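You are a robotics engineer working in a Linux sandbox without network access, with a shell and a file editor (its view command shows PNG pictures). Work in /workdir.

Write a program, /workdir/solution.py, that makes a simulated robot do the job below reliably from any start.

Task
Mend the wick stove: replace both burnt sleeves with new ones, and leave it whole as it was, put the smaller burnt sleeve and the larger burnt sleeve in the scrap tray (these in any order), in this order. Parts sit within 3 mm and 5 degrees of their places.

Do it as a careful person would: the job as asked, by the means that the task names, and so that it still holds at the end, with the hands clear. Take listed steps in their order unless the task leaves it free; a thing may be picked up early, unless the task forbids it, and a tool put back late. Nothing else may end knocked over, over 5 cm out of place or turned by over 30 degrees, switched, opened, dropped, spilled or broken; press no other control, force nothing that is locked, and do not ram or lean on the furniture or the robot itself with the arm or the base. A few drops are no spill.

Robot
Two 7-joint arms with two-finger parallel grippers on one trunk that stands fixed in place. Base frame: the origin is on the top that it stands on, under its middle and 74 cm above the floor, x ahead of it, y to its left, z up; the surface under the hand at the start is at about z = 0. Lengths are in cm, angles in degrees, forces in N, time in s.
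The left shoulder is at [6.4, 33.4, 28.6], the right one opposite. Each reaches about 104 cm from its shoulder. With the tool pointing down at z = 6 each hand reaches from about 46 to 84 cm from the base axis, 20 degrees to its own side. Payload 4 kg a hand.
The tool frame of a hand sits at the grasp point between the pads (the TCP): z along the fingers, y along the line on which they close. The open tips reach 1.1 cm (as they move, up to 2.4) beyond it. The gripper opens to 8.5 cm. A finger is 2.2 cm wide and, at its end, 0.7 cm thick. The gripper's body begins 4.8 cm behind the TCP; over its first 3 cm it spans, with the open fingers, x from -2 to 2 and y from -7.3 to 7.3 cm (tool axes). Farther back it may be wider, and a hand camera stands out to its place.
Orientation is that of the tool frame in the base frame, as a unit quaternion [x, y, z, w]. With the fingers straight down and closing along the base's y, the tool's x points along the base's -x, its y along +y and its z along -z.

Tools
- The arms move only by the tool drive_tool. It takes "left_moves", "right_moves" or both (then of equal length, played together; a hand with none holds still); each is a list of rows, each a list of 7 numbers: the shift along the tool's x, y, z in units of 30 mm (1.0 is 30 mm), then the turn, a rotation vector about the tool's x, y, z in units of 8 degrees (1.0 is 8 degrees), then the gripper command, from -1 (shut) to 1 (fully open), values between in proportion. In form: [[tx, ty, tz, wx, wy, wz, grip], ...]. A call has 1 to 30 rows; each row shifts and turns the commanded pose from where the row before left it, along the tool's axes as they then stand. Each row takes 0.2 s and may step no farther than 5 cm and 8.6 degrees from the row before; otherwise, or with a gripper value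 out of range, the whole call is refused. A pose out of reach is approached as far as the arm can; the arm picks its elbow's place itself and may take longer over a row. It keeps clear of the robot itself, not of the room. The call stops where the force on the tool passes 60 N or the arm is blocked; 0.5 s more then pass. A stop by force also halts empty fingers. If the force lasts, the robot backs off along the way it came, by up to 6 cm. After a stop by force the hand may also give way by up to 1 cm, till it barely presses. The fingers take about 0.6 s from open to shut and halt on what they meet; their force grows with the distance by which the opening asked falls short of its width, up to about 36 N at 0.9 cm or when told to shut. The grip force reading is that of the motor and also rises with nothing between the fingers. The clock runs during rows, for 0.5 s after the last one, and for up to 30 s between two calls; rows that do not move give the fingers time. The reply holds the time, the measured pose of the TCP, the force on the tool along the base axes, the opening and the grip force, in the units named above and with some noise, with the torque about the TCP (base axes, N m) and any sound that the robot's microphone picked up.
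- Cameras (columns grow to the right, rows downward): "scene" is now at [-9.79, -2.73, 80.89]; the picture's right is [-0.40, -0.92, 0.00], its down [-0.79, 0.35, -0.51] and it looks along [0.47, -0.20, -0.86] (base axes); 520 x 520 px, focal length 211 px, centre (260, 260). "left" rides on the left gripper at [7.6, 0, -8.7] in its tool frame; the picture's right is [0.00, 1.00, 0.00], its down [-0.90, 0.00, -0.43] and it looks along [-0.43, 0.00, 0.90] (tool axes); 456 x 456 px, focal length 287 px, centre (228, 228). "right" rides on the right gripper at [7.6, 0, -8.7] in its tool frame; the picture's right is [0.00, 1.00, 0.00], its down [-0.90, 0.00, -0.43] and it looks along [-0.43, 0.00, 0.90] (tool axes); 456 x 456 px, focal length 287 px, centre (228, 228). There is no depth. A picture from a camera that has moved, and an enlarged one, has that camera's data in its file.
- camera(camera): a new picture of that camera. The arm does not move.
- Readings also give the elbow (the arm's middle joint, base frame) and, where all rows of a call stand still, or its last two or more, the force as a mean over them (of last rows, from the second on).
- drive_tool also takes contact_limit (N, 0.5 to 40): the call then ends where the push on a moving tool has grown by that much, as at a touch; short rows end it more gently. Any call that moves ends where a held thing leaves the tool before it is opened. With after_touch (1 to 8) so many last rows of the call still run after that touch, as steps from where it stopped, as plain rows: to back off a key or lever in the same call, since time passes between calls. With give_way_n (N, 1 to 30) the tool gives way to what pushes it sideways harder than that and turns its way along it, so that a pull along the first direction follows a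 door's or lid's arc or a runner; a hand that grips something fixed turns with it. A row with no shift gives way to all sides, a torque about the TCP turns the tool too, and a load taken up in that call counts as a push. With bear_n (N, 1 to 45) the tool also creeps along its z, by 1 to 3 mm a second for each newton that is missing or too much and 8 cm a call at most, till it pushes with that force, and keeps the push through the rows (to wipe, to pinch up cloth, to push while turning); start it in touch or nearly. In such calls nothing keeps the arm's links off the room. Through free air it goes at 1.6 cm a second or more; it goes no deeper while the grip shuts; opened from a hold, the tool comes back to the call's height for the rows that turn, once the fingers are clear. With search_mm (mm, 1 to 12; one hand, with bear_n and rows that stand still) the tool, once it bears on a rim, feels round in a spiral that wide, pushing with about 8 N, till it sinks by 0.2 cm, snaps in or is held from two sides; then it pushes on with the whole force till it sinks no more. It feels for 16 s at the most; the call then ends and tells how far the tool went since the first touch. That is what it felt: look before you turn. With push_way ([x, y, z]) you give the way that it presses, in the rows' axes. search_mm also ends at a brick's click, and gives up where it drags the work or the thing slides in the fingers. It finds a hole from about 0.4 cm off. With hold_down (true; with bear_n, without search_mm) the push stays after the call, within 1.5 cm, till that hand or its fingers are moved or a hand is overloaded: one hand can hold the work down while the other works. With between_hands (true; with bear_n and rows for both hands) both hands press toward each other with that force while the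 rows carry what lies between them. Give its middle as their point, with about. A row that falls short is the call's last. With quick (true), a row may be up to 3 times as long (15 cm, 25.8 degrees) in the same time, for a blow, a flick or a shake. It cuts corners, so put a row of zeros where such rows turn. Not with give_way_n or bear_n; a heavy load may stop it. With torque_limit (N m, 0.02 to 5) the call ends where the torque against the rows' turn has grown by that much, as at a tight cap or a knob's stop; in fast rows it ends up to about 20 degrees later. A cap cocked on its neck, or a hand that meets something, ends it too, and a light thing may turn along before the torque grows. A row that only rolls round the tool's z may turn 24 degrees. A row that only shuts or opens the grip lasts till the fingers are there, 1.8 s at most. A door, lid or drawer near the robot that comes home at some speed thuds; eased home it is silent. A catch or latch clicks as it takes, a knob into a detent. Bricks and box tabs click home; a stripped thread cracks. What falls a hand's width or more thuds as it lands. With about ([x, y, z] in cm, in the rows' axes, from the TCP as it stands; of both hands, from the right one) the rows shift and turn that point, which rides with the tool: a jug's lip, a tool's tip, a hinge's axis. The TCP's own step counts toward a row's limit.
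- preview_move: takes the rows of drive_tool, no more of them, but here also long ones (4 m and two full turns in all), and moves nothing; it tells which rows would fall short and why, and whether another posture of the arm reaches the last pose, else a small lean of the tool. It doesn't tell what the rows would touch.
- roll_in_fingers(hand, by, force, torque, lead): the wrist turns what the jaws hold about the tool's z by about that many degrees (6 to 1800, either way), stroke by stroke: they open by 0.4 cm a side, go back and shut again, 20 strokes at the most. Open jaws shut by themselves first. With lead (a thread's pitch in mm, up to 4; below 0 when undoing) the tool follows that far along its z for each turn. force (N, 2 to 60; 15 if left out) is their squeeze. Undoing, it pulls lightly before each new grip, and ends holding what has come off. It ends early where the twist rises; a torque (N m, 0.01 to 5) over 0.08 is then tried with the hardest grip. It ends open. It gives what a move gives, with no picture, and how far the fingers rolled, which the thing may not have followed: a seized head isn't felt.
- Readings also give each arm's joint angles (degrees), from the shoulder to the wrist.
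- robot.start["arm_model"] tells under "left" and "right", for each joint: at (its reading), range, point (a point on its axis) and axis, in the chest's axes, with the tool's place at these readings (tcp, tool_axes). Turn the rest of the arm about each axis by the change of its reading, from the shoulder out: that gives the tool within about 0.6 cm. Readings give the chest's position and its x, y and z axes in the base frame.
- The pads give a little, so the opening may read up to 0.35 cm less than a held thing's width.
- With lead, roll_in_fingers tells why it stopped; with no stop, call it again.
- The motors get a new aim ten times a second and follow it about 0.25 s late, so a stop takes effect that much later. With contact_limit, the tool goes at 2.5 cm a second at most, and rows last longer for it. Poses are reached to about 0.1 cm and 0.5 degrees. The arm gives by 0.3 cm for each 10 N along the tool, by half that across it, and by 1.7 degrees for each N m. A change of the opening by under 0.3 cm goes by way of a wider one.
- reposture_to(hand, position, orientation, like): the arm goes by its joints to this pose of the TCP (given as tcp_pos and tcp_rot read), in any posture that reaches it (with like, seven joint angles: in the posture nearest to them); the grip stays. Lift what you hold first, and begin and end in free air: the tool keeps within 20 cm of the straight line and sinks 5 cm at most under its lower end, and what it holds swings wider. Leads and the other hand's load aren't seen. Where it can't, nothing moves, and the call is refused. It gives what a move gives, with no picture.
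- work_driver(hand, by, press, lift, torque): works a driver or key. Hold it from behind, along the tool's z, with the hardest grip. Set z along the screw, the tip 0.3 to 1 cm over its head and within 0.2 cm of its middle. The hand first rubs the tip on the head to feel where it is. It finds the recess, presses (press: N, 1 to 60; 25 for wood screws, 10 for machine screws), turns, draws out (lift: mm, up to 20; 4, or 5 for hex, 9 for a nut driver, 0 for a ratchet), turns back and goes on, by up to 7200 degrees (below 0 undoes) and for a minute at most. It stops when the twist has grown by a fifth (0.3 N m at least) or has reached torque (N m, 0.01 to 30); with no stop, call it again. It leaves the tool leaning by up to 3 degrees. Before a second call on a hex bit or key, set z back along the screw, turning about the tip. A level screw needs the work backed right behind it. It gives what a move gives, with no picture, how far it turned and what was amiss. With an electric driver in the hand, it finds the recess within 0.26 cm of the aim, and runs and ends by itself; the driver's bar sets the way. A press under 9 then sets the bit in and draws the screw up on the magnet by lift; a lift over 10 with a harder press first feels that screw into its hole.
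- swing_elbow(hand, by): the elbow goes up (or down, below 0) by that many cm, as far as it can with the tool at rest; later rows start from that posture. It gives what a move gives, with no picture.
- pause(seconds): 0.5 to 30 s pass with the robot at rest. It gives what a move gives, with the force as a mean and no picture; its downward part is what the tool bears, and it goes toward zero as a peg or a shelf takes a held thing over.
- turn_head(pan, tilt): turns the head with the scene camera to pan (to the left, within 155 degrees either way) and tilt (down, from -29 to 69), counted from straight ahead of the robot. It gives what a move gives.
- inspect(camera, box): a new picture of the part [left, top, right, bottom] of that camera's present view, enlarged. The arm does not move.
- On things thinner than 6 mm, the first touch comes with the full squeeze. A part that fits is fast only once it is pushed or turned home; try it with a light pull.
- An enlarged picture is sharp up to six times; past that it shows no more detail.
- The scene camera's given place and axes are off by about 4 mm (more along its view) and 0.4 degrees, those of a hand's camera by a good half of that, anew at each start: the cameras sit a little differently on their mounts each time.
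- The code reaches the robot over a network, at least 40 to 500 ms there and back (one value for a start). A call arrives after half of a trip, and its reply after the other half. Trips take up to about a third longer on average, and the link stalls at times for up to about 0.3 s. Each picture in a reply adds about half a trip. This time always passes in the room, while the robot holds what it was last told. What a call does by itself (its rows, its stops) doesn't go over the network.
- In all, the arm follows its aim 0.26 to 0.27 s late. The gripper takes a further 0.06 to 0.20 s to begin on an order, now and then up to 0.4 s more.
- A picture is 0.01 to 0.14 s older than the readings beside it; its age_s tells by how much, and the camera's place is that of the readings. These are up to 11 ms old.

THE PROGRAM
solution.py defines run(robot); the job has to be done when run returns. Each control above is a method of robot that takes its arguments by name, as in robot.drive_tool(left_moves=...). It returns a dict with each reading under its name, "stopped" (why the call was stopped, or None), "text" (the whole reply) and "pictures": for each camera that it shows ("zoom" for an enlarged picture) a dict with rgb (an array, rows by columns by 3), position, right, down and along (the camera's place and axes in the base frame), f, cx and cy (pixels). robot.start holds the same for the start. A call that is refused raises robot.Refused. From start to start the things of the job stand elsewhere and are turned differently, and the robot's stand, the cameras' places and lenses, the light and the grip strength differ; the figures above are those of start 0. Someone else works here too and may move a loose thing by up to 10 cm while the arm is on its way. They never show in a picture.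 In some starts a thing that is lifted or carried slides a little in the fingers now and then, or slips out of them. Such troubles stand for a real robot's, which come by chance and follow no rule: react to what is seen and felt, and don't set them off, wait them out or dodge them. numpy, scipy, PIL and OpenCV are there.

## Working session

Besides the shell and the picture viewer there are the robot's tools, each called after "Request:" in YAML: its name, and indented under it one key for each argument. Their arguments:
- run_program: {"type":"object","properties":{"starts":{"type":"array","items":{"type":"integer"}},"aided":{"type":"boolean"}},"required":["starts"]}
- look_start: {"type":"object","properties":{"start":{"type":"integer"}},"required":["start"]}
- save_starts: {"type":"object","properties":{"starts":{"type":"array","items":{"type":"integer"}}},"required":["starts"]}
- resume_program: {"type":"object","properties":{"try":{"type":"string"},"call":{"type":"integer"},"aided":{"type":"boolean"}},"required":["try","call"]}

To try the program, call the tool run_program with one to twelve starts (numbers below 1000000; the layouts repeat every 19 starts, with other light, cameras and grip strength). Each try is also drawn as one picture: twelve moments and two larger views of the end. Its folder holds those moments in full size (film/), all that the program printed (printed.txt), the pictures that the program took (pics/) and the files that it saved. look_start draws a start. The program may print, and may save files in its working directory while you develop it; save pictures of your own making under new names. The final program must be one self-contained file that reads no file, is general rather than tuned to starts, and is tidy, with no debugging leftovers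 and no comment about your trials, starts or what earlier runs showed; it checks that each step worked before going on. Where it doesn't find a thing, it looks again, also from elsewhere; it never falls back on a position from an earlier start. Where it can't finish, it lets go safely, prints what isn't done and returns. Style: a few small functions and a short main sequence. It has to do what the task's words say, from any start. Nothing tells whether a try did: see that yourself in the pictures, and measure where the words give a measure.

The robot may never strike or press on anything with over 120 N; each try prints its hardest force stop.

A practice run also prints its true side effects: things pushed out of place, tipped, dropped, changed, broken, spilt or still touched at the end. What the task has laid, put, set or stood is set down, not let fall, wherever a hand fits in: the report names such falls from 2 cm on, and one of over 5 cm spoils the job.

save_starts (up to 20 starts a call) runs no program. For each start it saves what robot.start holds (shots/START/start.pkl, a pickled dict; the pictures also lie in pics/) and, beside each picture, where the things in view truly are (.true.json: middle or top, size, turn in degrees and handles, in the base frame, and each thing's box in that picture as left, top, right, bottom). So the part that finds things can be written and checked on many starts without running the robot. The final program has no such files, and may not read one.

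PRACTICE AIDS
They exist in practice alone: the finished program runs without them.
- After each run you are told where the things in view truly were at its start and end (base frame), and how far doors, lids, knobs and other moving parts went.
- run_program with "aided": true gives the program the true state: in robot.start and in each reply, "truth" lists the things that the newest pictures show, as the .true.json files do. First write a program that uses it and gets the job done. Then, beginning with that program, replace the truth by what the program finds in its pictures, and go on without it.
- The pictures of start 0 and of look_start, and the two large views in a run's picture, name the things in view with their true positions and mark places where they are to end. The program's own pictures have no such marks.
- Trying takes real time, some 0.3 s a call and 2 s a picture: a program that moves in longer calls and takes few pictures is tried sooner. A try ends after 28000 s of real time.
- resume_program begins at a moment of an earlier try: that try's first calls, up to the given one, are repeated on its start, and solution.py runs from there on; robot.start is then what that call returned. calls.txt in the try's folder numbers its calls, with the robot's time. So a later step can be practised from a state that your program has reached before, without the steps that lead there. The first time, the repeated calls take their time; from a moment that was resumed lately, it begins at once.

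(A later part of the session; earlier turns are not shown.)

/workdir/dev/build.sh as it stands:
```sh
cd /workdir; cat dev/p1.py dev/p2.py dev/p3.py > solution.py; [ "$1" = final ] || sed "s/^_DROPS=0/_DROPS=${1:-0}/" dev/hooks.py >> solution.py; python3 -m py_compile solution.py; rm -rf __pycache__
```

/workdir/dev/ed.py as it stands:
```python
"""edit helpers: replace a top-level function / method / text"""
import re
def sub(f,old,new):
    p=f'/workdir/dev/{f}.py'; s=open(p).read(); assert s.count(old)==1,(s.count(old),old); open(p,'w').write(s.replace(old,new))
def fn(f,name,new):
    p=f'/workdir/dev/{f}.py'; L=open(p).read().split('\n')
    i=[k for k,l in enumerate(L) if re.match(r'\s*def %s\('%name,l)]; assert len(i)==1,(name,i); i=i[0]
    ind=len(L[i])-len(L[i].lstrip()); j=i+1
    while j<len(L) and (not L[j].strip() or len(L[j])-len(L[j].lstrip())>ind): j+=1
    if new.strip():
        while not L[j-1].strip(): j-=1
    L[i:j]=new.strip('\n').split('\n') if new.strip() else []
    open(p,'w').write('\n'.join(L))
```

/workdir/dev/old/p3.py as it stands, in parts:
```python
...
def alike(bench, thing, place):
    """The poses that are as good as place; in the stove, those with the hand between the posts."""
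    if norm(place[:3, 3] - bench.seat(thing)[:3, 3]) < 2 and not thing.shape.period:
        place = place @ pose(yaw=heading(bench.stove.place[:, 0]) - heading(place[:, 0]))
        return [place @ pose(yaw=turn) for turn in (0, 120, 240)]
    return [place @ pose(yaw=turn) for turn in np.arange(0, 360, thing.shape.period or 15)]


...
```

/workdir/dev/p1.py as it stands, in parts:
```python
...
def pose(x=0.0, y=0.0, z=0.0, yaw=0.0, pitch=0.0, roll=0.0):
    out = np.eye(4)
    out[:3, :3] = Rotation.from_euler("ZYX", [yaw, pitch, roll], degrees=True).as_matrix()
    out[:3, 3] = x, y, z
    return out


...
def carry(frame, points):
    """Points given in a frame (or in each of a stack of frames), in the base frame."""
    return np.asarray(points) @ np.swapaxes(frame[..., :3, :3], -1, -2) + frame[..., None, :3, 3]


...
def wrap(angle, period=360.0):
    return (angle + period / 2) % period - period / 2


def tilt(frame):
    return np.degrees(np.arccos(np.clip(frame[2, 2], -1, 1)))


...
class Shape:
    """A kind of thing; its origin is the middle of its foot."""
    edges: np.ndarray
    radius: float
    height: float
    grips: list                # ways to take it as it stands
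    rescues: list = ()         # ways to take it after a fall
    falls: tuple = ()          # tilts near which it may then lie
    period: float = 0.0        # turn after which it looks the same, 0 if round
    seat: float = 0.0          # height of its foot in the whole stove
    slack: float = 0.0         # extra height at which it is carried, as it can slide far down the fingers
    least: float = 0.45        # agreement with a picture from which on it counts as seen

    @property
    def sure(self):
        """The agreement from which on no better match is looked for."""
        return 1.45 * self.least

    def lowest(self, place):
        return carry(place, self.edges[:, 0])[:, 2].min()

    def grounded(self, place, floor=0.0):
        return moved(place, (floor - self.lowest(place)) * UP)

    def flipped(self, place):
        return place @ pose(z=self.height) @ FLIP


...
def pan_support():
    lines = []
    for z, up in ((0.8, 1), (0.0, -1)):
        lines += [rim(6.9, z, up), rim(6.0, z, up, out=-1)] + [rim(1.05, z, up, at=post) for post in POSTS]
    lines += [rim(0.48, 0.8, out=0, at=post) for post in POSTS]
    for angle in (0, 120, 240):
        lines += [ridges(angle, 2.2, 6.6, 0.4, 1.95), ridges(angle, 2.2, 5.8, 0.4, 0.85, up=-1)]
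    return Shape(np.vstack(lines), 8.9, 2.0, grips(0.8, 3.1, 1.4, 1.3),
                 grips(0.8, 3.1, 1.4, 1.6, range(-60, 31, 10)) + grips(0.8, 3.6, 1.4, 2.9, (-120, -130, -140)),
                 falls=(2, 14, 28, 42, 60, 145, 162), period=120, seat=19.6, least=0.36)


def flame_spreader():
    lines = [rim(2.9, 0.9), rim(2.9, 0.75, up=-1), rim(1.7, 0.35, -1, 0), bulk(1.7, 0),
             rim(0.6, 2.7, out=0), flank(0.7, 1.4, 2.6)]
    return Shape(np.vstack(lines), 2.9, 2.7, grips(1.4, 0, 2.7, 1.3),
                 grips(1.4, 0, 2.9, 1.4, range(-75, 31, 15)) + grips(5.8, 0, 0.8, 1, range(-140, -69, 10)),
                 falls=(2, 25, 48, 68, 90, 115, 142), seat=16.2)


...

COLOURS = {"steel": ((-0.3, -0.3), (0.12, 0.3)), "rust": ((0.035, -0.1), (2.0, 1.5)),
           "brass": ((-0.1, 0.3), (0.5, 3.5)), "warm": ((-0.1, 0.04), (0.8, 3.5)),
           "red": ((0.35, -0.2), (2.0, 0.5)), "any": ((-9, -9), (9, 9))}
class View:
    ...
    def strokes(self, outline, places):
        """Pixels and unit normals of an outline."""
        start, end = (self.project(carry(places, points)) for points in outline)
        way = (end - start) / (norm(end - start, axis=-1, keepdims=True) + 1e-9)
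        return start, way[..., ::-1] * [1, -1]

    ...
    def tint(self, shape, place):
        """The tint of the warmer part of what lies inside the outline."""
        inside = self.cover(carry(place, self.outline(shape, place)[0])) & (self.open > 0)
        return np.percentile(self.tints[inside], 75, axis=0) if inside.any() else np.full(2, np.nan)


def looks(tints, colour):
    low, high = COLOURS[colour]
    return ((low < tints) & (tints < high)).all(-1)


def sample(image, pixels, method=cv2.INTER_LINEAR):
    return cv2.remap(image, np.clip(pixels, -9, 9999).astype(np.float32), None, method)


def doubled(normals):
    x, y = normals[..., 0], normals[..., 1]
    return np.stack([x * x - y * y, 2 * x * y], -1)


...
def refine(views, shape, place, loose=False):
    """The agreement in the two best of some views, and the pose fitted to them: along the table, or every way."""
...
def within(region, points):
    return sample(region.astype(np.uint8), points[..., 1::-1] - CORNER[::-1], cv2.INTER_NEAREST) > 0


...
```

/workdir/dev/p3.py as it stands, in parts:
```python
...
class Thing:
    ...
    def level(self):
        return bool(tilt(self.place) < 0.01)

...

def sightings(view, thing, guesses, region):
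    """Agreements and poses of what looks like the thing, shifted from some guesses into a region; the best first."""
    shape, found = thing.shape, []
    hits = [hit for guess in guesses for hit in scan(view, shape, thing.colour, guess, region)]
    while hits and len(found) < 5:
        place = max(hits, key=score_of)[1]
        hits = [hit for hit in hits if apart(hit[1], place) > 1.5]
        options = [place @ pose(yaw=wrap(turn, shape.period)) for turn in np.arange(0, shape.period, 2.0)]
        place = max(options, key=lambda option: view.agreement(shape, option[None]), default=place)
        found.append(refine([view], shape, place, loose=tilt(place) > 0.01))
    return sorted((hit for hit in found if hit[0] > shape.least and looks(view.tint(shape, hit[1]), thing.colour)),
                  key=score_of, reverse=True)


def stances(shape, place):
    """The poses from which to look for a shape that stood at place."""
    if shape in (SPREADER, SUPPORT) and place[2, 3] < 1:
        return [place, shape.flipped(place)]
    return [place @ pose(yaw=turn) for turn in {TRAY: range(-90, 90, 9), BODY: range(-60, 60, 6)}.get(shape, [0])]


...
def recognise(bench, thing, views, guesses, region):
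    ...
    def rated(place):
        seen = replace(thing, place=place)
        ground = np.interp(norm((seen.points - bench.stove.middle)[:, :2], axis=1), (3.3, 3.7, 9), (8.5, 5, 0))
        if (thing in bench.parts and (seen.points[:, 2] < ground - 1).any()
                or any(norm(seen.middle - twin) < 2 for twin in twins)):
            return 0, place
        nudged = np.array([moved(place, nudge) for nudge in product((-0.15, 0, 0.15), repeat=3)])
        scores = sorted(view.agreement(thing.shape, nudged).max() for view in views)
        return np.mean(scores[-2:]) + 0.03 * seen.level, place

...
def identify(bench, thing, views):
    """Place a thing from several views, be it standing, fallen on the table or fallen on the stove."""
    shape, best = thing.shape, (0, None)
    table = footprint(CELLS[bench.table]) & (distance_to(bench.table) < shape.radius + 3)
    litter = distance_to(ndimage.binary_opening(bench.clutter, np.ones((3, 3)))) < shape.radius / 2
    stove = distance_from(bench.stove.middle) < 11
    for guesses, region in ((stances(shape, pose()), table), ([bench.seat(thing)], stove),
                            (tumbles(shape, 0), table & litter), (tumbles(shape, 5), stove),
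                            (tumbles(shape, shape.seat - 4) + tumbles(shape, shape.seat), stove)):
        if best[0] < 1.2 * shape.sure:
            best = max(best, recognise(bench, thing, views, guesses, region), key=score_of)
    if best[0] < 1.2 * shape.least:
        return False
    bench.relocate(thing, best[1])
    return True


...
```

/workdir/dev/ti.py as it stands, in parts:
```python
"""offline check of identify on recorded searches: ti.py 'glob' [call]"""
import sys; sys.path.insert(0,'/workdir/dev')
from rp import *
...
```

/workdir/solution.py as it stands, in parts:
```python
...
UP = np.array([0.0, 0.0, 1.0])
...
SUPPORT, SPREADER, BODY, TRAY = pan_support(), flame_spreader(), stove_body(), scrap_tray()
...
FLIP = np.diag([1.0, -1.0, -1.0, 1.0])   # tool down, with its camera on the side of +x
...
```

View /tmp/a.png

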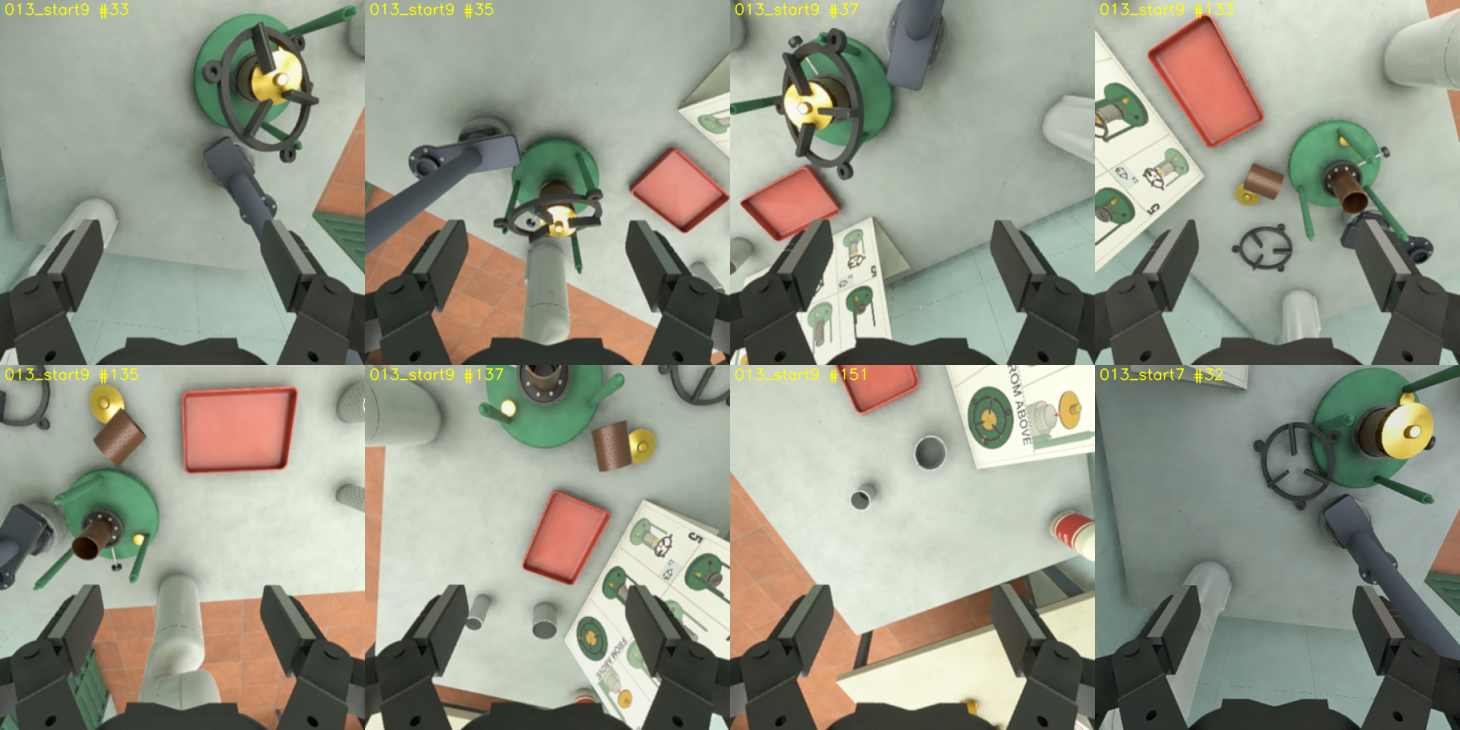

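```bash
cd /workdir; python3 - <<'E'
import sys; sys.path.insert(0,'/workdir/dev')
from ed import *
fn('p1','agreement','''
    def agreement(self, shape, places, samples=1000):
        """How well the picture's edges follow the shape (0 to 1), for each of some similar poses."""
        outline = np.array(self.outline(shape, places[len(places) // 2]))
        chosen = np.linspace(0, outline.shape[1] - 1, min(samples, outline.shape[1])).astype(int)
        pixels, normals = self.strokes(outline[:, chosen], places)
        seen = sample(self.open, pixels, cv2.INTER_NEAREST)
        along = np.maximum((sample(self.slant, pixels) * doubled(normals)).sum(-1), 0)
        return (along ** 2 * seen).sum(-1) / np.maximum(seen.sum(-1), 0.6 * seen.shape[-1])
''')
fn('p1','scan','''
def scan(view, shape, colour, guesses, region):
    """In each tile of the picture, the likeliest shift of each guessed pose about a region of the table."""
    corners = np.array(list(product(np.arange(0, len(view.rgb), 30.0), repeat=2)))
    pixels = corners[:, None] + list(product(np.arange(0, 30, 2.5), repeat=2))
    coloured = cv2.dilate(cv2.erode(view.open * looks(view.tints, colour), None), np.ones((21, 21)))
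    for guess in guesses:
        middle = carry(guess, [shape.height / 2 * UP])[0]
        spots = view.level(pixels.reshape(-1, 2), middle[2]).reshape(len(corners), -1, 3)
        for shifts, wanted in zip(spots - middle, within(region, spots) & (sample(coloured, pixels) > 0)):
            if wanted.any():
                places = np.repeat(guess[None], wanted.sum(), 0)
                places[:, :3, 3] += shifts[wanted]
                scores = view.agreement(shape, places, samples=40 + 400 // len(guesses))
                yield scores.max(), places[scores.argmax()]
''')
sub('p1','"rust": ((0.035, -0.1), (2.0, 1.5))','"rust": ((0.035, -0.1), (2.0, 0.8))')
sub('p1','"brass": ((-0.1, 0.3), (0.5, 3.5))','"brass": ((0.05, 0.45), (0.5, 3.5))')
sub('p1','''        return place @ pose(z=self.height) @ FLIP''','''        """The pose upside down, with the widest part where it was."""
        return place @ pose(z=2 * (self.brim or self.height / 2)) @ FLIP''')
sub('p1','''    seat: float = 0.0 ''','''    brim: float = 0.0          # height of the widest part, if the two faces differ
    seat: float = 0.0 ''')
sub('p1','falls=(2, 14, 28, 42, 60, 145, 162), period=120,','falls=(2, 14, 28, 42, 58), period=120, brim=0.4,')
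sub('p1','falls=(2, 25, 48, 68, 90, 115, 142), seat','falls=(2, 20, 38, 54, 68, 83), brim=0.82, seat')
fn('p3','sightings','''
def sightings(view, thing, guesses, region):
    """Agreements and poses of what looks like the thing, shifted from some guesses into a region; the best first."""
    shape, found = thing.shape, []
    for _, place in distinct(scan(view, shape, thing.colour, guesses, region), 5 + len(guesses) // 3):
        for face in (place, shape.flipped(place)) if shape.brim and thing.place is not None else (place,):
            options = [face @ pose(yaw=wrap(turn, shape.period)) for turn in np.arange(0, shape.period, 2.0)]
            face = max(options, key=lambda option: view.agreement(shape, option[None]), default=face)
            found.append(refine([view], shape, face, loose=tilt(face) > 0.01))
    return distinct((hit for hit in found if hit[0] > shape.least and looks(view.tint(shape, hit[1]), thing.colour)), 6)
''')
sub('p3','def sightings(','''def distinct(hits, count):
    """The best few of some agreements and poses that are not alike."""
    kept = []
    for hit in sorted(hits, key=score_of, reverse=True):
        if len(kept) < count and all(norm((hit[1] - place)[:3, 2:] * (5, 1)) > 1.5 for _, place in kept):
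            kept.append(hit)
    return kept


def sightings(''')
fn('p3','stances','''
def stances(shape, place):
    """The poses from which to look for a shape that stood at place."""
    return [place @ pose(yaw=turn) for turn in {TRAY: range(-90, 90, 9), BODY: range(-60, 60, 6)}.get(shape, [0])]
''')
sub('p3','''        if best[0] < 1.2 * shape.sure:
''','''        if best[0] < shape.sure + 0.04 or tilt(best[1]) > 100:
''')
E
time OMP_NUM_THREADS=1 timeout 575 python3 -u dev/ti.py '013*'
```

```text
013_start0 #49 flame spreader true tilt 180 [ 31. -15.   1.] -> tilt 0 err 0.1  [0.83/0] 0s
013_start0 #98 smaller burnt sleeve true tilt 90 [ 22. -16.   2.] -> tilt 89 err 0.4  [0.44/9 0.37/15 0.76/0] 16s
013_start1 #73 larger burnt sleeve true tilt 0 [ 12. -11.  12.] -> tilt 0 err 0.1  [- 0.78/0] 1s
013_start1 #139 smaller new sleeve true tilt 0 [ 33. -20.   4.] -> tilt 0 err 0.2  [0.70/0] 2s
013_start1 #185 larger new sleeve true tilt 0 [ 39. -24.   3.] -> tilt 0 err 0.2  [0.71/0] 2s
013_start1 #229 flame spreader true tilt 118 [5. 3. 2.] -> tilt 42 err 1.0  [- - 0.57/1 0.47/23 0.35/11] 10s
013_start10 #32 pan support true tilt 180 [14.  8.  1.] -> tilt 0 err 1.1  [0.57/1] 8s
013_start11 #32 pan support true tilt 15 [14.  6.  2.] -> tilt 15 err 1.0  [- - 0.67/1] 36s
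013_start11 #118 smaller burnt sleeve true tilt 90 [ 33. -14.   2.] -> tilt 89 err 0.2  [- - 0.75/0] 17s
013_start11 #228 pan support true tilt 0 [24. 25.  1.] -> tilt 0 err 1.1  [0.70/1] 6s
013_start4 #59 flame spreader true tilt 0 [ 44. -14.   1.] -> tilt 0 err 0.1  [0.79/0] 0s
013_start4 #129 smaller new sleeve true tilt 0 [ 27. -15.   4.] -> tilt 21 err 1.6  [0.66/0 0.38/18 0.66/2 0.42/26 0.43/26] 49s
013_start4 #177 larger new sleeve true tilt 0 [ 50. -30.   3.] -> tilt 0 err 0.1  [0.70/0] 2s
013_start5 #100 smaller burnt sleeve true tilt 90 [ 24. -21.   2.] -> tilt 89 err 0.5  [0.44/24 - 0.68/1 0.32/17 0.35/18] 25s
013_start5 #199 flame spreader true tilt 0 [ 27. -13.   1.] -> tilt 0 err 0.2  [0.84/0] 0s
013_start5 #228 flame spreader true tilt 65 [ 22. -13.   3.] -> tilt 62 err 0.3  [- - 0.57/0 0.50/1 -] 14s
013_start7 #30 pan support true tilt 21 [16.  2.  3.] -> tilt 20 err 1.0  [- - 0.64/1] 28s
013_start7 #203 smaller burnt sleeve true tilt 0 [ 31. -18.   4.] -> tilt 0 err 0.1  [0.88/0] 1s
013_start7 #233 smaller burnt sleeve true tilt 0 [ 31. -18.   4.] -> tilt 0 err 0.1  [0.86/0] 1s
013_start9 #31 pan support true tilt 34 [12. -9. 20.] -> tilt 44 err 36.9  [- - 0.79/37] 31s
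013_start9 #100 larger burnt sleeve true tilt 0 [ 12. -11.  12.] -> tilt 0 err 0.1  [- 0.73/0] 1s
013_start9 #131 larger burnt sleeve true tilt 90 [25. -4.  3.] -> tilt 90 err 0.2  [0.39/29 0.43/17 0.69/0 0.32/21 0.41/21] 26s
real	2m41.902s
user	4m57.028s
sys	0m0.668s
```

```bash
cd /workdir; python3 - <<'E'
import sys; sys.path.insert(0,'/workdir/dev')
from ed import *
sub('p1','''        return (along ** 2 * seen).sum(-1) / np''','''        thin, wide = np.linalg.eigvalsh(np.cov(pixels[0].T))   # a flat thing seen edge on would match any line
        return min(8 * thin / wide, 1) * (along ** 2 * seen).sum(-1) / np''')
sub('p3','shape.brim and thing.place is not None','shape.brim and len(guesses) > 1')
fn('p3','stances','''
def stances(shape, place):
    """The poses from which to look for a shape that stood at place."""
    if shape.brim and abs(shape.lowest(place)) < 0.5:
        return [place, shape.grounded(shape.flipped(place))]
    return [place @ pose(yaw=turn) for turn in {TRAY: range(-90, 90, 9), BODY: range(-60, 60, 6)}.get(shape, [0])]
''')
sub('p3','0.03 * seen.level','0.05 * (abs(place[2, 2]) > 0.995)')
sub('p3','shape.sure + 0.04','shape.sure + 0.05')
E
time OMP_NUM_THREADS=1 timeout 575 python3 -u dev/ti.py '013*' "a" | grep -v "sleeve"; sh dev/build.sh 4
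```

```text
013_start0 #49 flame spreader true tilt 180 [ 31. -15.   1.] -> tilt 176 err 0.3  [0.95/0 - 0.95/0 - -] 15s
013_start1 #229 flame spreader true tilt 118 [5. 3. 2.] -> tilt 119 err 0.2  [- - 0.58/0 - 0.36/11] 13s
013_start10 #32 pan support true tilt 180 [14.  8.  1.] -> tilt 180 err 1.1  [0.67/1 - 0.67/1 - -] 97s
013_start11 #32 pan support true tilt 15 [14.  6.  2.] -> tilt 15 err 1.0  [0.65/2 - 0.67/1] 41s
013_start11 #228 pan support true tilt 0 [24. 25.  1.] -> tilt 0 err 1.1  [0.72/1] 7s
013_start4 #59 flame spreader true tilt 0 [ 44. -14.   1.] -> tilt 0 err 0.1  [0.81/0] 1s
013_start5 #199 flame spreader true tilt 0 [ 27. -13.   1.] -> tilt 0 err 0.2  [0.86/0] 1s
013_start5 #228 flame spreader true tilt 65 [ 22. -13.   3.] -> tilt 62 err 0.3  [- - 0.57/0 0.38/3 -] 21s
013_start7 #30 pan support true tilt 21 [16.  2.  3.] -> tilt 20 err 1.0  [0.63/2 - 0.64/1] 34s
013_start9 #31 pan support true tilt 34 [12. -9. 20.] -> NONE  [- - - - -] 75s
real	4m8.748s
user	7m47.237s
sys	0m0.484s
```

Request:
run_program:
  starts: [0,1,5,10,12,13,15,18]
  aided: true

```text
start 0: the program ran to its end; ended at 346 s after 133 calls; force stops 0; side effects: none; picture: runs/014_start0/film.png
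truly, at the start (base frame, cm): new sleeve middle [63.6, -35.0, 3.4], turned 158.0 degrees; new sleeve middle [38.3, -52.7, 4.2], turned 116.0 degrees; flame spreader middle [12.0, -10.6, 17.6], turned -45.0 degrees; pan support middle [12.7, -9.9, 20.6], turned -45.0 degrees; burnt sleeve middle [12.0, -10.6, 11.9], turned -45.0 degrees; stove scrap top [32.9, -24.7, 0.4], turned -177.0 degrees; leaflet middle [49.2, -6.3, 13.3], turned -48.0 degrees; scrap tray middle [32.9, -24.7, 1.3], turned -177.0 degrees; wick stove body middle [11.9, -10.7, 10.4], turned -45.0 degrees
truly, at the end (base frame, cm): new sleeve middle [63.6, -35.0, 3.4], turned 158.0 degrees; new sleeve middle [38.3, -52.7, 4.2], turned 116.0 degrees; flame spreader middle [65.8, -48.8, 1.4], turned 16.0 degrees; pan support middle [17.7, 15.7, 1.0], turned -45.0 degrees; burnt sleeve middle [11.9, -10.7, 12.7], turned -45.0 degrees; burnt sleeve middle [11.8, -10.6, 11.9], turned -45.0 degrees; stove scrap top [32.9, -24.8, 0.4], turned -176.0 degrees; lamp oil bottle middle [92.3, -35.0, 10.3], turned -23.0 degrees
TEST DROP #45 flame spreader 2
mishap #45 the arm was stopped on its way
found #54 flame spreader [ 24. -14.   2.] 142 err [0.01 0.02 0.23] tilt 144
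mishap #70 the fingers met something on their way to the flame spreader
found #79 flame spreader [ 24. -14.   2.] 142 err [0.   0.04 0.18] tilt 144
slid #101 flame spreader <0.04 -0.06 0.20|0.0 -13.1 -1.9>
mishap #109 the flame spreader does not come to rest where it should
mishap #115 the flame spreader does not come to rest where it should
mishap #122 the flame spreader does not come to rest where it should
Cannot go on: the flame spreader does not come to rest where it should
mishap #128 the flame spreader does not come to rest where it should
Not done: set aside the flame spreader
Not done: set aside the larger burnt sleeve
Not done: set aside the smaller burnt sleeve
Not done: fit in the smaller new sleeve
Not done: fit in the larger new sleeve
Not done: fit in the flame spreader
Not done: fit in the pan support
Not done: scrap the smaller burnt sleeve
Not done: scrap the larger burnt sleeve

start 1: the program ran to its end; ended at 911 s after 245 calls; force stops 0; side effects: stove outer old was dropped, not set down; burnt sleeve was let fall 21 cm into its place; picture: runs/014_start1/film.png
truly, at the start (base frame, cm): new sleeve middle [36.2, -56.5, 3.4], turned 1.0 degrees; new sleeve middle [36.8, -21.2, 4.2], turned 97.0 degrees; flame spreader middle [12.0, -10.6, 17.6], turned -45.0 degrees; pan support middle [12.7, -9.9, 20.6], turned -45.0 degrees; burnt sleeve middle [12.0, -10.6, 11.9], turned -45.0 degrees; stove scrap top [60.4, -45.5, 0.4], turned 100.0 degrees
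truly, at the end (base frame, cm): new sleeve middle [21.7, -18.8, 2.0], turned 123.0 degrees; flame spreader middle [31.1, -6.8, 1.4], turned -46.0 degrees; pan support middle [27.7, 11.9, 1.0], turned -45.0 degrees; burnt sleeve middle [35.0, -32.7, 4.2], turned -43.0 degrees; burnt sleeve middle [29.7, -13.7, 3.4], turned -47.0 degrees; stove scrap top [60.4, -45.5, 0.4], turned 100.0 degrees
TEST DROP #70 larger burnt sleeve 6
mishap #70 the arm was stopped on its way
found #79 larger burnt sleeve [ 30. -14.   3.] 0 err [0.03 0.06 0.  ] tilt 0
TEST DROP #120 smaller new sleeve 9
mishap #120 the arm was stopped on its way
found #129 smaller new sleeve [-0.  2.  3.] 67 err [-21.7   20.67   0.95] tilt 90
moved #137 smaller new sleeve 10.5
moved #139 smaller new sleeve inf
mishap #161 the arm was stopped on its way
mishap #187 the arm was stopped on its way
found #202 smaller new sleeve [ 21. -18.   3.] 87 err [-0.56  0.65  1.06] tilt 90
moved #210 smaller new sleeve 1.2
moved #212 smaller new sleeve inf
moved #216 smaller new sleeve inf
moved #220 smaller new sleeve inf
mishap #220 the smaller new sleeve does not keep still
mishap #242 the arm was stopped on its way
Cannot go on: the arm was stopped on its way
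Not done: fit in the smaller new sleeve
Not done: fit in the larger new sleeve
Not done: fit in the flame spreader
Not done: fit in the pan support
Not done: scrap the smaller burnt sleeve
Not done: scrap the larger burnt sleeve

start 5: the program ran to its end; ended at 2633 s after 600 calls; force stops 0; side effects: stove outer on the floor; picture: runs/014_start5/film.png
truly, at the start (base frame, cm): new sleeve middle [45.0, -42.3, 3.4], turned -31.0 degrees; new sleeve middle [53.9, -36.9, 4.2], turned -123.0 degrees; flame spreader middle [12.0, -10.6, 17.6], turned -45.0 degrees; pan support middle [12.7, -9.9, 20.6], turned -45.0 degrees; burnt sleeve middle [12.0, -10.6, 11.9], turned -45.0 degrees; stove scrap top [31.0, -30.1, 0.4], turned 84.0 degrees; leaflet middle [53.7, -6.6, 13.3], turned -45.0 degrees; scrap tray middle [31.0, -30.1, 1.3], turned 84.0 degrees
truly, at the end (base frame, cm): 
eve [ 20. -24.   2.] 89 err [-0.15 -0.03 -0.2 ] tilt 90
mishap #129 the fingers met something on their way to the smaller burnt sleeve
found #138 smaller burnt sleeve [ 20. -24.   2.] 89 err [-0.16 -0.04 -0.23] tilt 90
mishap #151 the fingers met something on their way to the smaller burnt sleeve
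found #160 smaller burnt sleeve [ 20. -24.   2.] 89 err [-0.17 -0.05 -0.27] tilt 90
TEST DROP #223 larger new sleeve 8
mishap #223 the arm was stopped on its way
found #247 larger new sleeve [ 23. -31.   5.] 64 err [-21.53  11.14   1.98] tilt 0
moved #257 larger new sleeve inf
found #275 larger new sleeve [ 24. -32.   6.] 64 err [-21.43  10.56   2.26] tilt 0
moved #278 larger new sleeve 6.9
moved #280 larger new sleeve inf
mishap #301 the arm was stopped on its way
found #324 larger new sleeve [ 23. -31.   5.] 63 err [-21.6   11.78   1.66] tilt 0
moved #333 larger new sleeve inf
found #353 larger new sleeve [ 23. -32.   5.] 63 err [-21.74  10.72   1.62] tilt 0
moved #356 larger new sleeve 6.8
moved #358 larger new sleeve inf
found #377 larger new sleeve [ 24. -32.   7.] 64 err [-20.83  10.25   3.52] tilt 0
moved #379 larger new sleeve inf
found #399 larger new sleeve [ 23. -33.   5.] 64 err [-21.68   9.64   1.96] tilt 0
mishap #399 the larger new sleeve is not where it seemed to be
found #424 larger new sleeve [ 24. -33.   7.] 64 err [-20.9    9.25   3.59] tilt 0
moved #433 larger new sleeve 8.2
moved #435 larger new sleeve inf
found #454 larger new sleeve [ 24. -33.   7.] 64 err [-20.89   9.38   3.63] tilt 0
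moved #456 larger new sleeve 2.3
moved #458 larger new sleeve inf
mishap #478 the arm was stopped on its way
found #501 larger new sleeve [ 24. -32.   6.] 64 err [-21.46  10.53   2.2 ] tilt 0
moved #510 larger new sleeve inf
found #530 larger new sleeve [ 24. -33.   7.] 63 err [-20.65   9.71   3.95] tilt 0
moved #532 larger new sleeve inf
found #550 larger new sleeve [ 24. -32.   7.] 63 err [-20.67  10.07   3.87] tilt 0
moved #553 larger new sleeve inf
found #573 larger new sleeve [ 24. -32.   7.] 63 err [-20.66  10.12   3.9 ] tilt 0
moved #576 larger new sleeve inf
found #597 larger new sleeve [ 24. -33.   7.] 63 err [-20.68   9.6    3.94] tilt 0
mishap #597 the larger new sleeve is not where it seemed to be
Cannot go on: the larger new sleeve is not where it seemed to be
Not done: fit in the larger new sleeve
Not done: fit in the flame spreader
Not done: fit in the pan support
Not done: scrap the smaller burnt sleeve
Not done: scrap the larger burnt sleeve

start 10: the program ran to its end; ended at 416 s after 152 calls; force stops 0; side effects: none; picture: runs/014_start10/film.png
truly, at the start (base frame, cm): new sleeve middle [48.7, -51.1, 3.4], turned 95.0 degrees; new sleeve middle [34.3, -40.0, 4.2], turned -123.0 degrees; flame spreader middle [12.0, -10.6, 17.6], turned -45.0 degrees; pan support middle [12.7, -9.9, 20.6], turned -45.0 degrees; burnt sleeve middle [12.0, -10.6, 11.9], turned -45.0 degrees; stove scrap top [43.3, -22.9, 0.4], turned 137.0 degrees
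truly, at the end (base frame, cm): new sleeve middle [48.7, -51.1, 3.4], turned 95.0 degrees; new sleeve middle [34.3, -40.0, 4.2], turned -123.0 degrees; flame spreader middle [12.1, 10.1, 1.4], turned -30.0 degrees; pan support middle [27.9, 11.2, 1.0], turned -75.0 degrees; burnt sleeve middle [41.5, -39.1, 4.2], turned 178.0 degrees; burnt sleeve middle [29.0, -13.0, 3.4], turned -47.0 degrees; stove scrap top [43.3, -22.9, 0.4], turned 137.0 degrees; scrap tray middle [43.3, -22.9, 1.3], turned 137.0 degrees; leaflet middle [60.1, -13.0, 13.3], turned -42.0 degrees; wick stove body middle [11.9, -10.8, 10.4], turned -45.0 degrees
TEST DROP #28 pan support 2
mishap #28 the arm was stopped on its way
found #37 pan support [ 12. -10.  18.] 4 err [-0.96 -0.24  0.  ] tilt 4
TEST DROP #108 smaller burnt sleeve 8
mishap #108 the arm was stopped on its way
found #117 smaller burnt sleeve [ 33. -30.   2.] 89 err [-0.07  0.03 -0.18] tilt 90
mishap #135 the arm was stopped on its way
mishap #138 the arm was stopped on its way
mishap #141 the arm was stopped on its way
mishap #144 the arm was stopped on its way
Cannot go on: the arm was stopped on its way
mishap #147 the arm was stopped on its way
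Not done: fit in the smaller new sleeve
Not done: fit in the larger new sleeve
Not done: fit in the flame spreader
Not done: fit in the pan support
Not done: scrap the smaller burnt sleeve
Not done: scrap the larger burnt sleeve

start 12: the program ran to its end; ended at 516 s after 224 calls; force stops 0; side effects: stove inner old was dropped, not set down; burnt sleeve was let fall 10 cm into its place; picture: runs/014_start12/film.png
truly, at the start (base frame, cm): new sleeve middle [38.8, -25.3, 3.4], turned 55.0 degrees; new sleeve middle [52.0, -33.3, 4.2], turned -71.0 degrees; flame spreader middle [12.0, -10.6, 17.6], turned -45.0 degrees; pan support middle [12.7, -9.9, 20.6], turned -45.0 degrees; burnt sleeve middle [12.0, -10.6, 11.9], turned -45.0 degrees; stove scrap top [30.1, -41.3, 0.4], turned 54.0 degrees; scrap tray middle [30.1, -41.3, 1.3], turned 54.0 degrees
truly, at the end (base frame, cm): new sleeve middle [11.6, -10.7, 11.9], turned 52.0 degrees; new sleeve middle [11.6, -10.7, 12.7], turned -60.0 degrees; flame spreader middle [54.7, -37.2, 1.4], turned -46.0 degrees; pan support middle [20.7, 15.8, 1.0], turned -45.0 degrees; burnt sleeve middle [25.8, -7.5, 4.2], turned -40.0 degrees; burnt sleeve middle [49.0, -46.0, 3.4], turned -60.0 degrees; stove scrap top [30.1, -41.3, 0.4], turned 54.0 degrees; leaflet middle [60.9, -12.7, 13.3], turned -52.0 degrees; scrap tray middle [30.1, -41.3, 1.3], turned 54.0 degrees
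TEST DROP #87 smaller burnt sleeve 10
mishap #87 the arm was stopped on its way
found #96 smaller burnt sleeve [26. -7.  4.] 0 err [-0.02  0.11  0.  ] tilt 0
TEST DROP #153 flame spreader 3
mishap #153 the arm was stopped on its way
found #162 flame spreader [38. -6.  1.] 179 err [-0.07  0.1  -0.08] tilt 180
slid #182 flame spreader <0.01 -0.18 -0.01|0.3 -31.0 -1.8>
slid #188 flame spreader <-0.68 0.16 -0.49|0.5 3.5 0.2>
mishap #192 the flame spreader does not come to rest where it should
mishap #199 the flame spreader does not come to rest where it should
mishap #206 the flame spreader does not come to rest where it should
mishap #213 the flame spreader does not come to rest where it should
Cannot go on: the flame spreader does not come to rest where it should
mishap #219 the flame spreader does not come to rest where it should
Not done: fit in the flame spreader
Not done: fit in the pan support
Not done: scrap the smaller burnt sleeve
Not done: scrap the larger burnt sleeve

start 13: the program ran to its end; ended at 756 s after 334 calls; force stops 0; side effects: none; picture: runs/014_start13/film.png
truly, at the start (base frame, cm): new sleeve middle [50.4, -49.2, 3.4], turned 42.0 degrees; new sleeve middle [56.3, -38.1, 4.2], turned -147.0 degrees; flame spreader middle [12.0, -10.6, 17.6], turned -45.0 degrees; pan support middle [12.7, -9.9, 20.6], turned -45.0 degrees; burnt sleeve middle [12.0, -10.6, 11.9], turned -45.0 degrees; stove scrap top [34.1, -29.3, 0.4], turned 127.0 degrees; leaflet middle [49.8, -6.7, 13.3], turned -55.0 degrees
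truly, at the end (base frame, cm): new sleeve middle [12.0, -10.7, 11.9], turned 41.0 degrees; new sleeve middle [12.0, -10.7, 12.7], turned -132.0 degrees; flame spreader middle [12.0, -10.7, 17.6], turned -90.0 degrees; pan support middle [12.3, -11.6, 20.6], turned -166.0 degrees; burnt sleeve middle [38.6, -32.1, 4.6], turned 87.0 degrees; burnt sleeve middle [31.8, -26.2, 3.8], turned 22.0 degrees; stove scrap top [34.1, -29.3, 0.4], turned 127.0 degrees; scrap tray middle [34.1, -29.3, 1.3], turned 127.0 degrees; leaflet middle [49.8, -6.7, 13.3], turned -55.0 degrees
TEST DROP #28 pan support 4
mishap #28 the arm was stopped on its way
found #38 pan support [17. -1.  7.] 64 err [-0.66 -0.44  0.73] tilt 64
TEST DROP #80 flame spreader 2
mishap #80 the arm was stopped on its way
found #89 flame spreader [ 7. 13.  1.] 0 err [-0.17 -0.09 -0.05] tilt 0
TEST DROP #126 smaller burnt sleeve 6
mishap #126 the arm was stopped on its way
found #135 smaller burnt sleeve [3. 6. 2.] 90 err [-0.07 -0.07  0.11] tilt 90
TEST DROP #265 smaller burnt sleeve 7
mishap #265 the arm was stopped on its way
found #274 smaller burnt sleeve [ 56. -46.   4.] 0 err [-0.06 -0.07  0.  ] tilt 0

start 15: the program ran to its end; ended at 859 s after 385 calls; force stops 0; side effects: none; picture: runs/014_start15/film.png
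truly, at the start (base frame, cm): new sleeve middle [40.6, -60.3, 3.4], turned -76.0 degrees; new sleeve middle [49.4, -47.4, 4.2], turned 178.0 degrees; flame spreader middle [12.0, -10.6, 17.6], turned -45.0 degrees; pan support middle [12.7, -9.9, 20.6], turned -45.0 degrees; burnt sleeve middle [12.0, -10.6, 12.7], turned -45.0 degrees; burnt sleeve middle [12.0, -10.6, 11.9], turned -45.0 degrees; stove scrap top [30.0, -43.7, 0.4], turned 59.0 degrees; leaflet middle [59.4, -23.7, 13.3], turned -39.0 degrees; scrap tray middle [30.0, -43.7, 1.3], turned 59.0 degrees
truly, at the end (base frame, cm): new sleeve middle [12.0, -10.6, 11.9], turned -29.0 degrees; new sleeve middle [12.0, -10.6, 12.7], turned -167.0 degrees; flame spreader middle [12.0, -10.5, 17.6], turned 25.0 degrees; pan support middle [12.6, -9.9, 20.6], turned -45.0 degrees; burnt sleeve middle [30.9, -38.2, 4.6], turned -43.0 degrees; burnt sleeve middle [27.7, -47.3, 3.8], turned -122.0 degrees; stove scrap top [30.0, -43.7, 0.4], turned 59.0 degrees; scrap tray middle [30.0, -43.7, 1.3], turned 59.0 degrees; leaflet middle [59.4, -23.7, 13.3], turned -39.0 degrees
TEST DROP #42 pan support 10
mishap #42 the arm was stopped on its way
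found #52 pan support [15.  8.  1.] 0 err [-0.73 -0.73 -0.  ] tilt 0
TEST DROP #87 larger burnt sleeve 1
mishap #87 the arm was stopped on its way
found #96 larger burnt sleeve [ 12. -11.  12.] 0 err [-0.04  0.04 -0.  ] tilt 0
TEST DROP #115 larger burnt sleeve 1
mishap #115 the arm was stopped on its way
found #124 larger burnt sleeve [ 12. -10.  12.] 0 err [-0.03  0.03 -0.  ] tilt 0
TEST DROP #244 flame spreader 10
mishap #244 the arm was stopped on its way
found #253 flame spreader [27. -5.  1.] 0 err [-0.06  0.02 -0.05] tilt 0
mishap #267 the fingers missed the flame spreader
found #275 flame spreader [33. -8.  1.] 0 err [ 0.   -0.06 -0.05] tilt 0

start 18: the program ran to its end; ended at 708 s after 258 calls; force stops 0; side effects: none; picture: runs/014_start18/film.png
truly, at the start (base frame, cm): new sleeve middle [10.0, 2.3, 3.4], turned -135.0 degrees; new sleeve middle [17.1, -3.8, 4.2], turned -17.0 degrees; flame spreader middle [38.9, 37.5, 17.6], turned -135.0 degrees; pan support middle [39.6, 36.8, 20.6], turned -135.0 degrees; burnt sleeve middle [38.9, 37.5, 12.7], turned -135.0 degrees; burnt sleeve middle [38.9, 37.5, 11.9], turned -135.0 degrees; stove scrap top [24.3, 16.1, 0.4], turned -159.0 degrees; leaflet middle [41.0, -2.7, 13.3], turned -138.0 degrees; wick stove body middle [38.7, 37.6, 10.4], turned -135.0 degrees; scrap tray middle [24.3, 16.1, 1.3], turned -159.0 degrees
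truly, at the end (base frame, cm): 
TEST DROP #49 flame spreader 2
mishap #49 the arm was stopped on its way
found #58 flame spreader [64. 52.  1.] 144 err [ 0.15 -0.13 -0.05] tilt 144
slid #79 flame spreader <-0.85 0.02 -0.81|-1.6 -24.4 3.5>
mishap #80 the arm was stopped on its way
found #89 flame spreader [76. 59.  1.] 0 err [ 0.09 -0.2  -0.05] tilt 0
TEST DROP #128 smaller burnt sleeve 8
mishap #128 the arm was stopped on its way
found #137 smaller burnt sleeve [33. 60.  2.] 88 err [ 0.11 -0.11 -0.29] tilt 90
slid #158 smaller burnt sleeve <-0.29 -0.29 -0.19|0.3 0.2 2.9>
TEST DROP #207 larger new sleeve 7
mishap #207 the arm was stopped on its way
found #216 larger new sleeve [19. 15.  3.] 89 err [ 9.01 12.69  0.05] tilt 0
mishap #239 the arm was stopped on its way
mishap #242 the arm was stopped on its way
mishap #247 the arm was stopped on its way
mishap #250 the arm was stopped on its way
Cannot go on: the arm was stopped on its way
mishap #253 the arm was stopped on its way
Not done: fit in the larger new sleeve
Not done: fit in the flame spreader
Not done: fit in the pan support
Not done: scrap the smaller burnt sleeve
Not done: scrap the larger burnt sleeve
```

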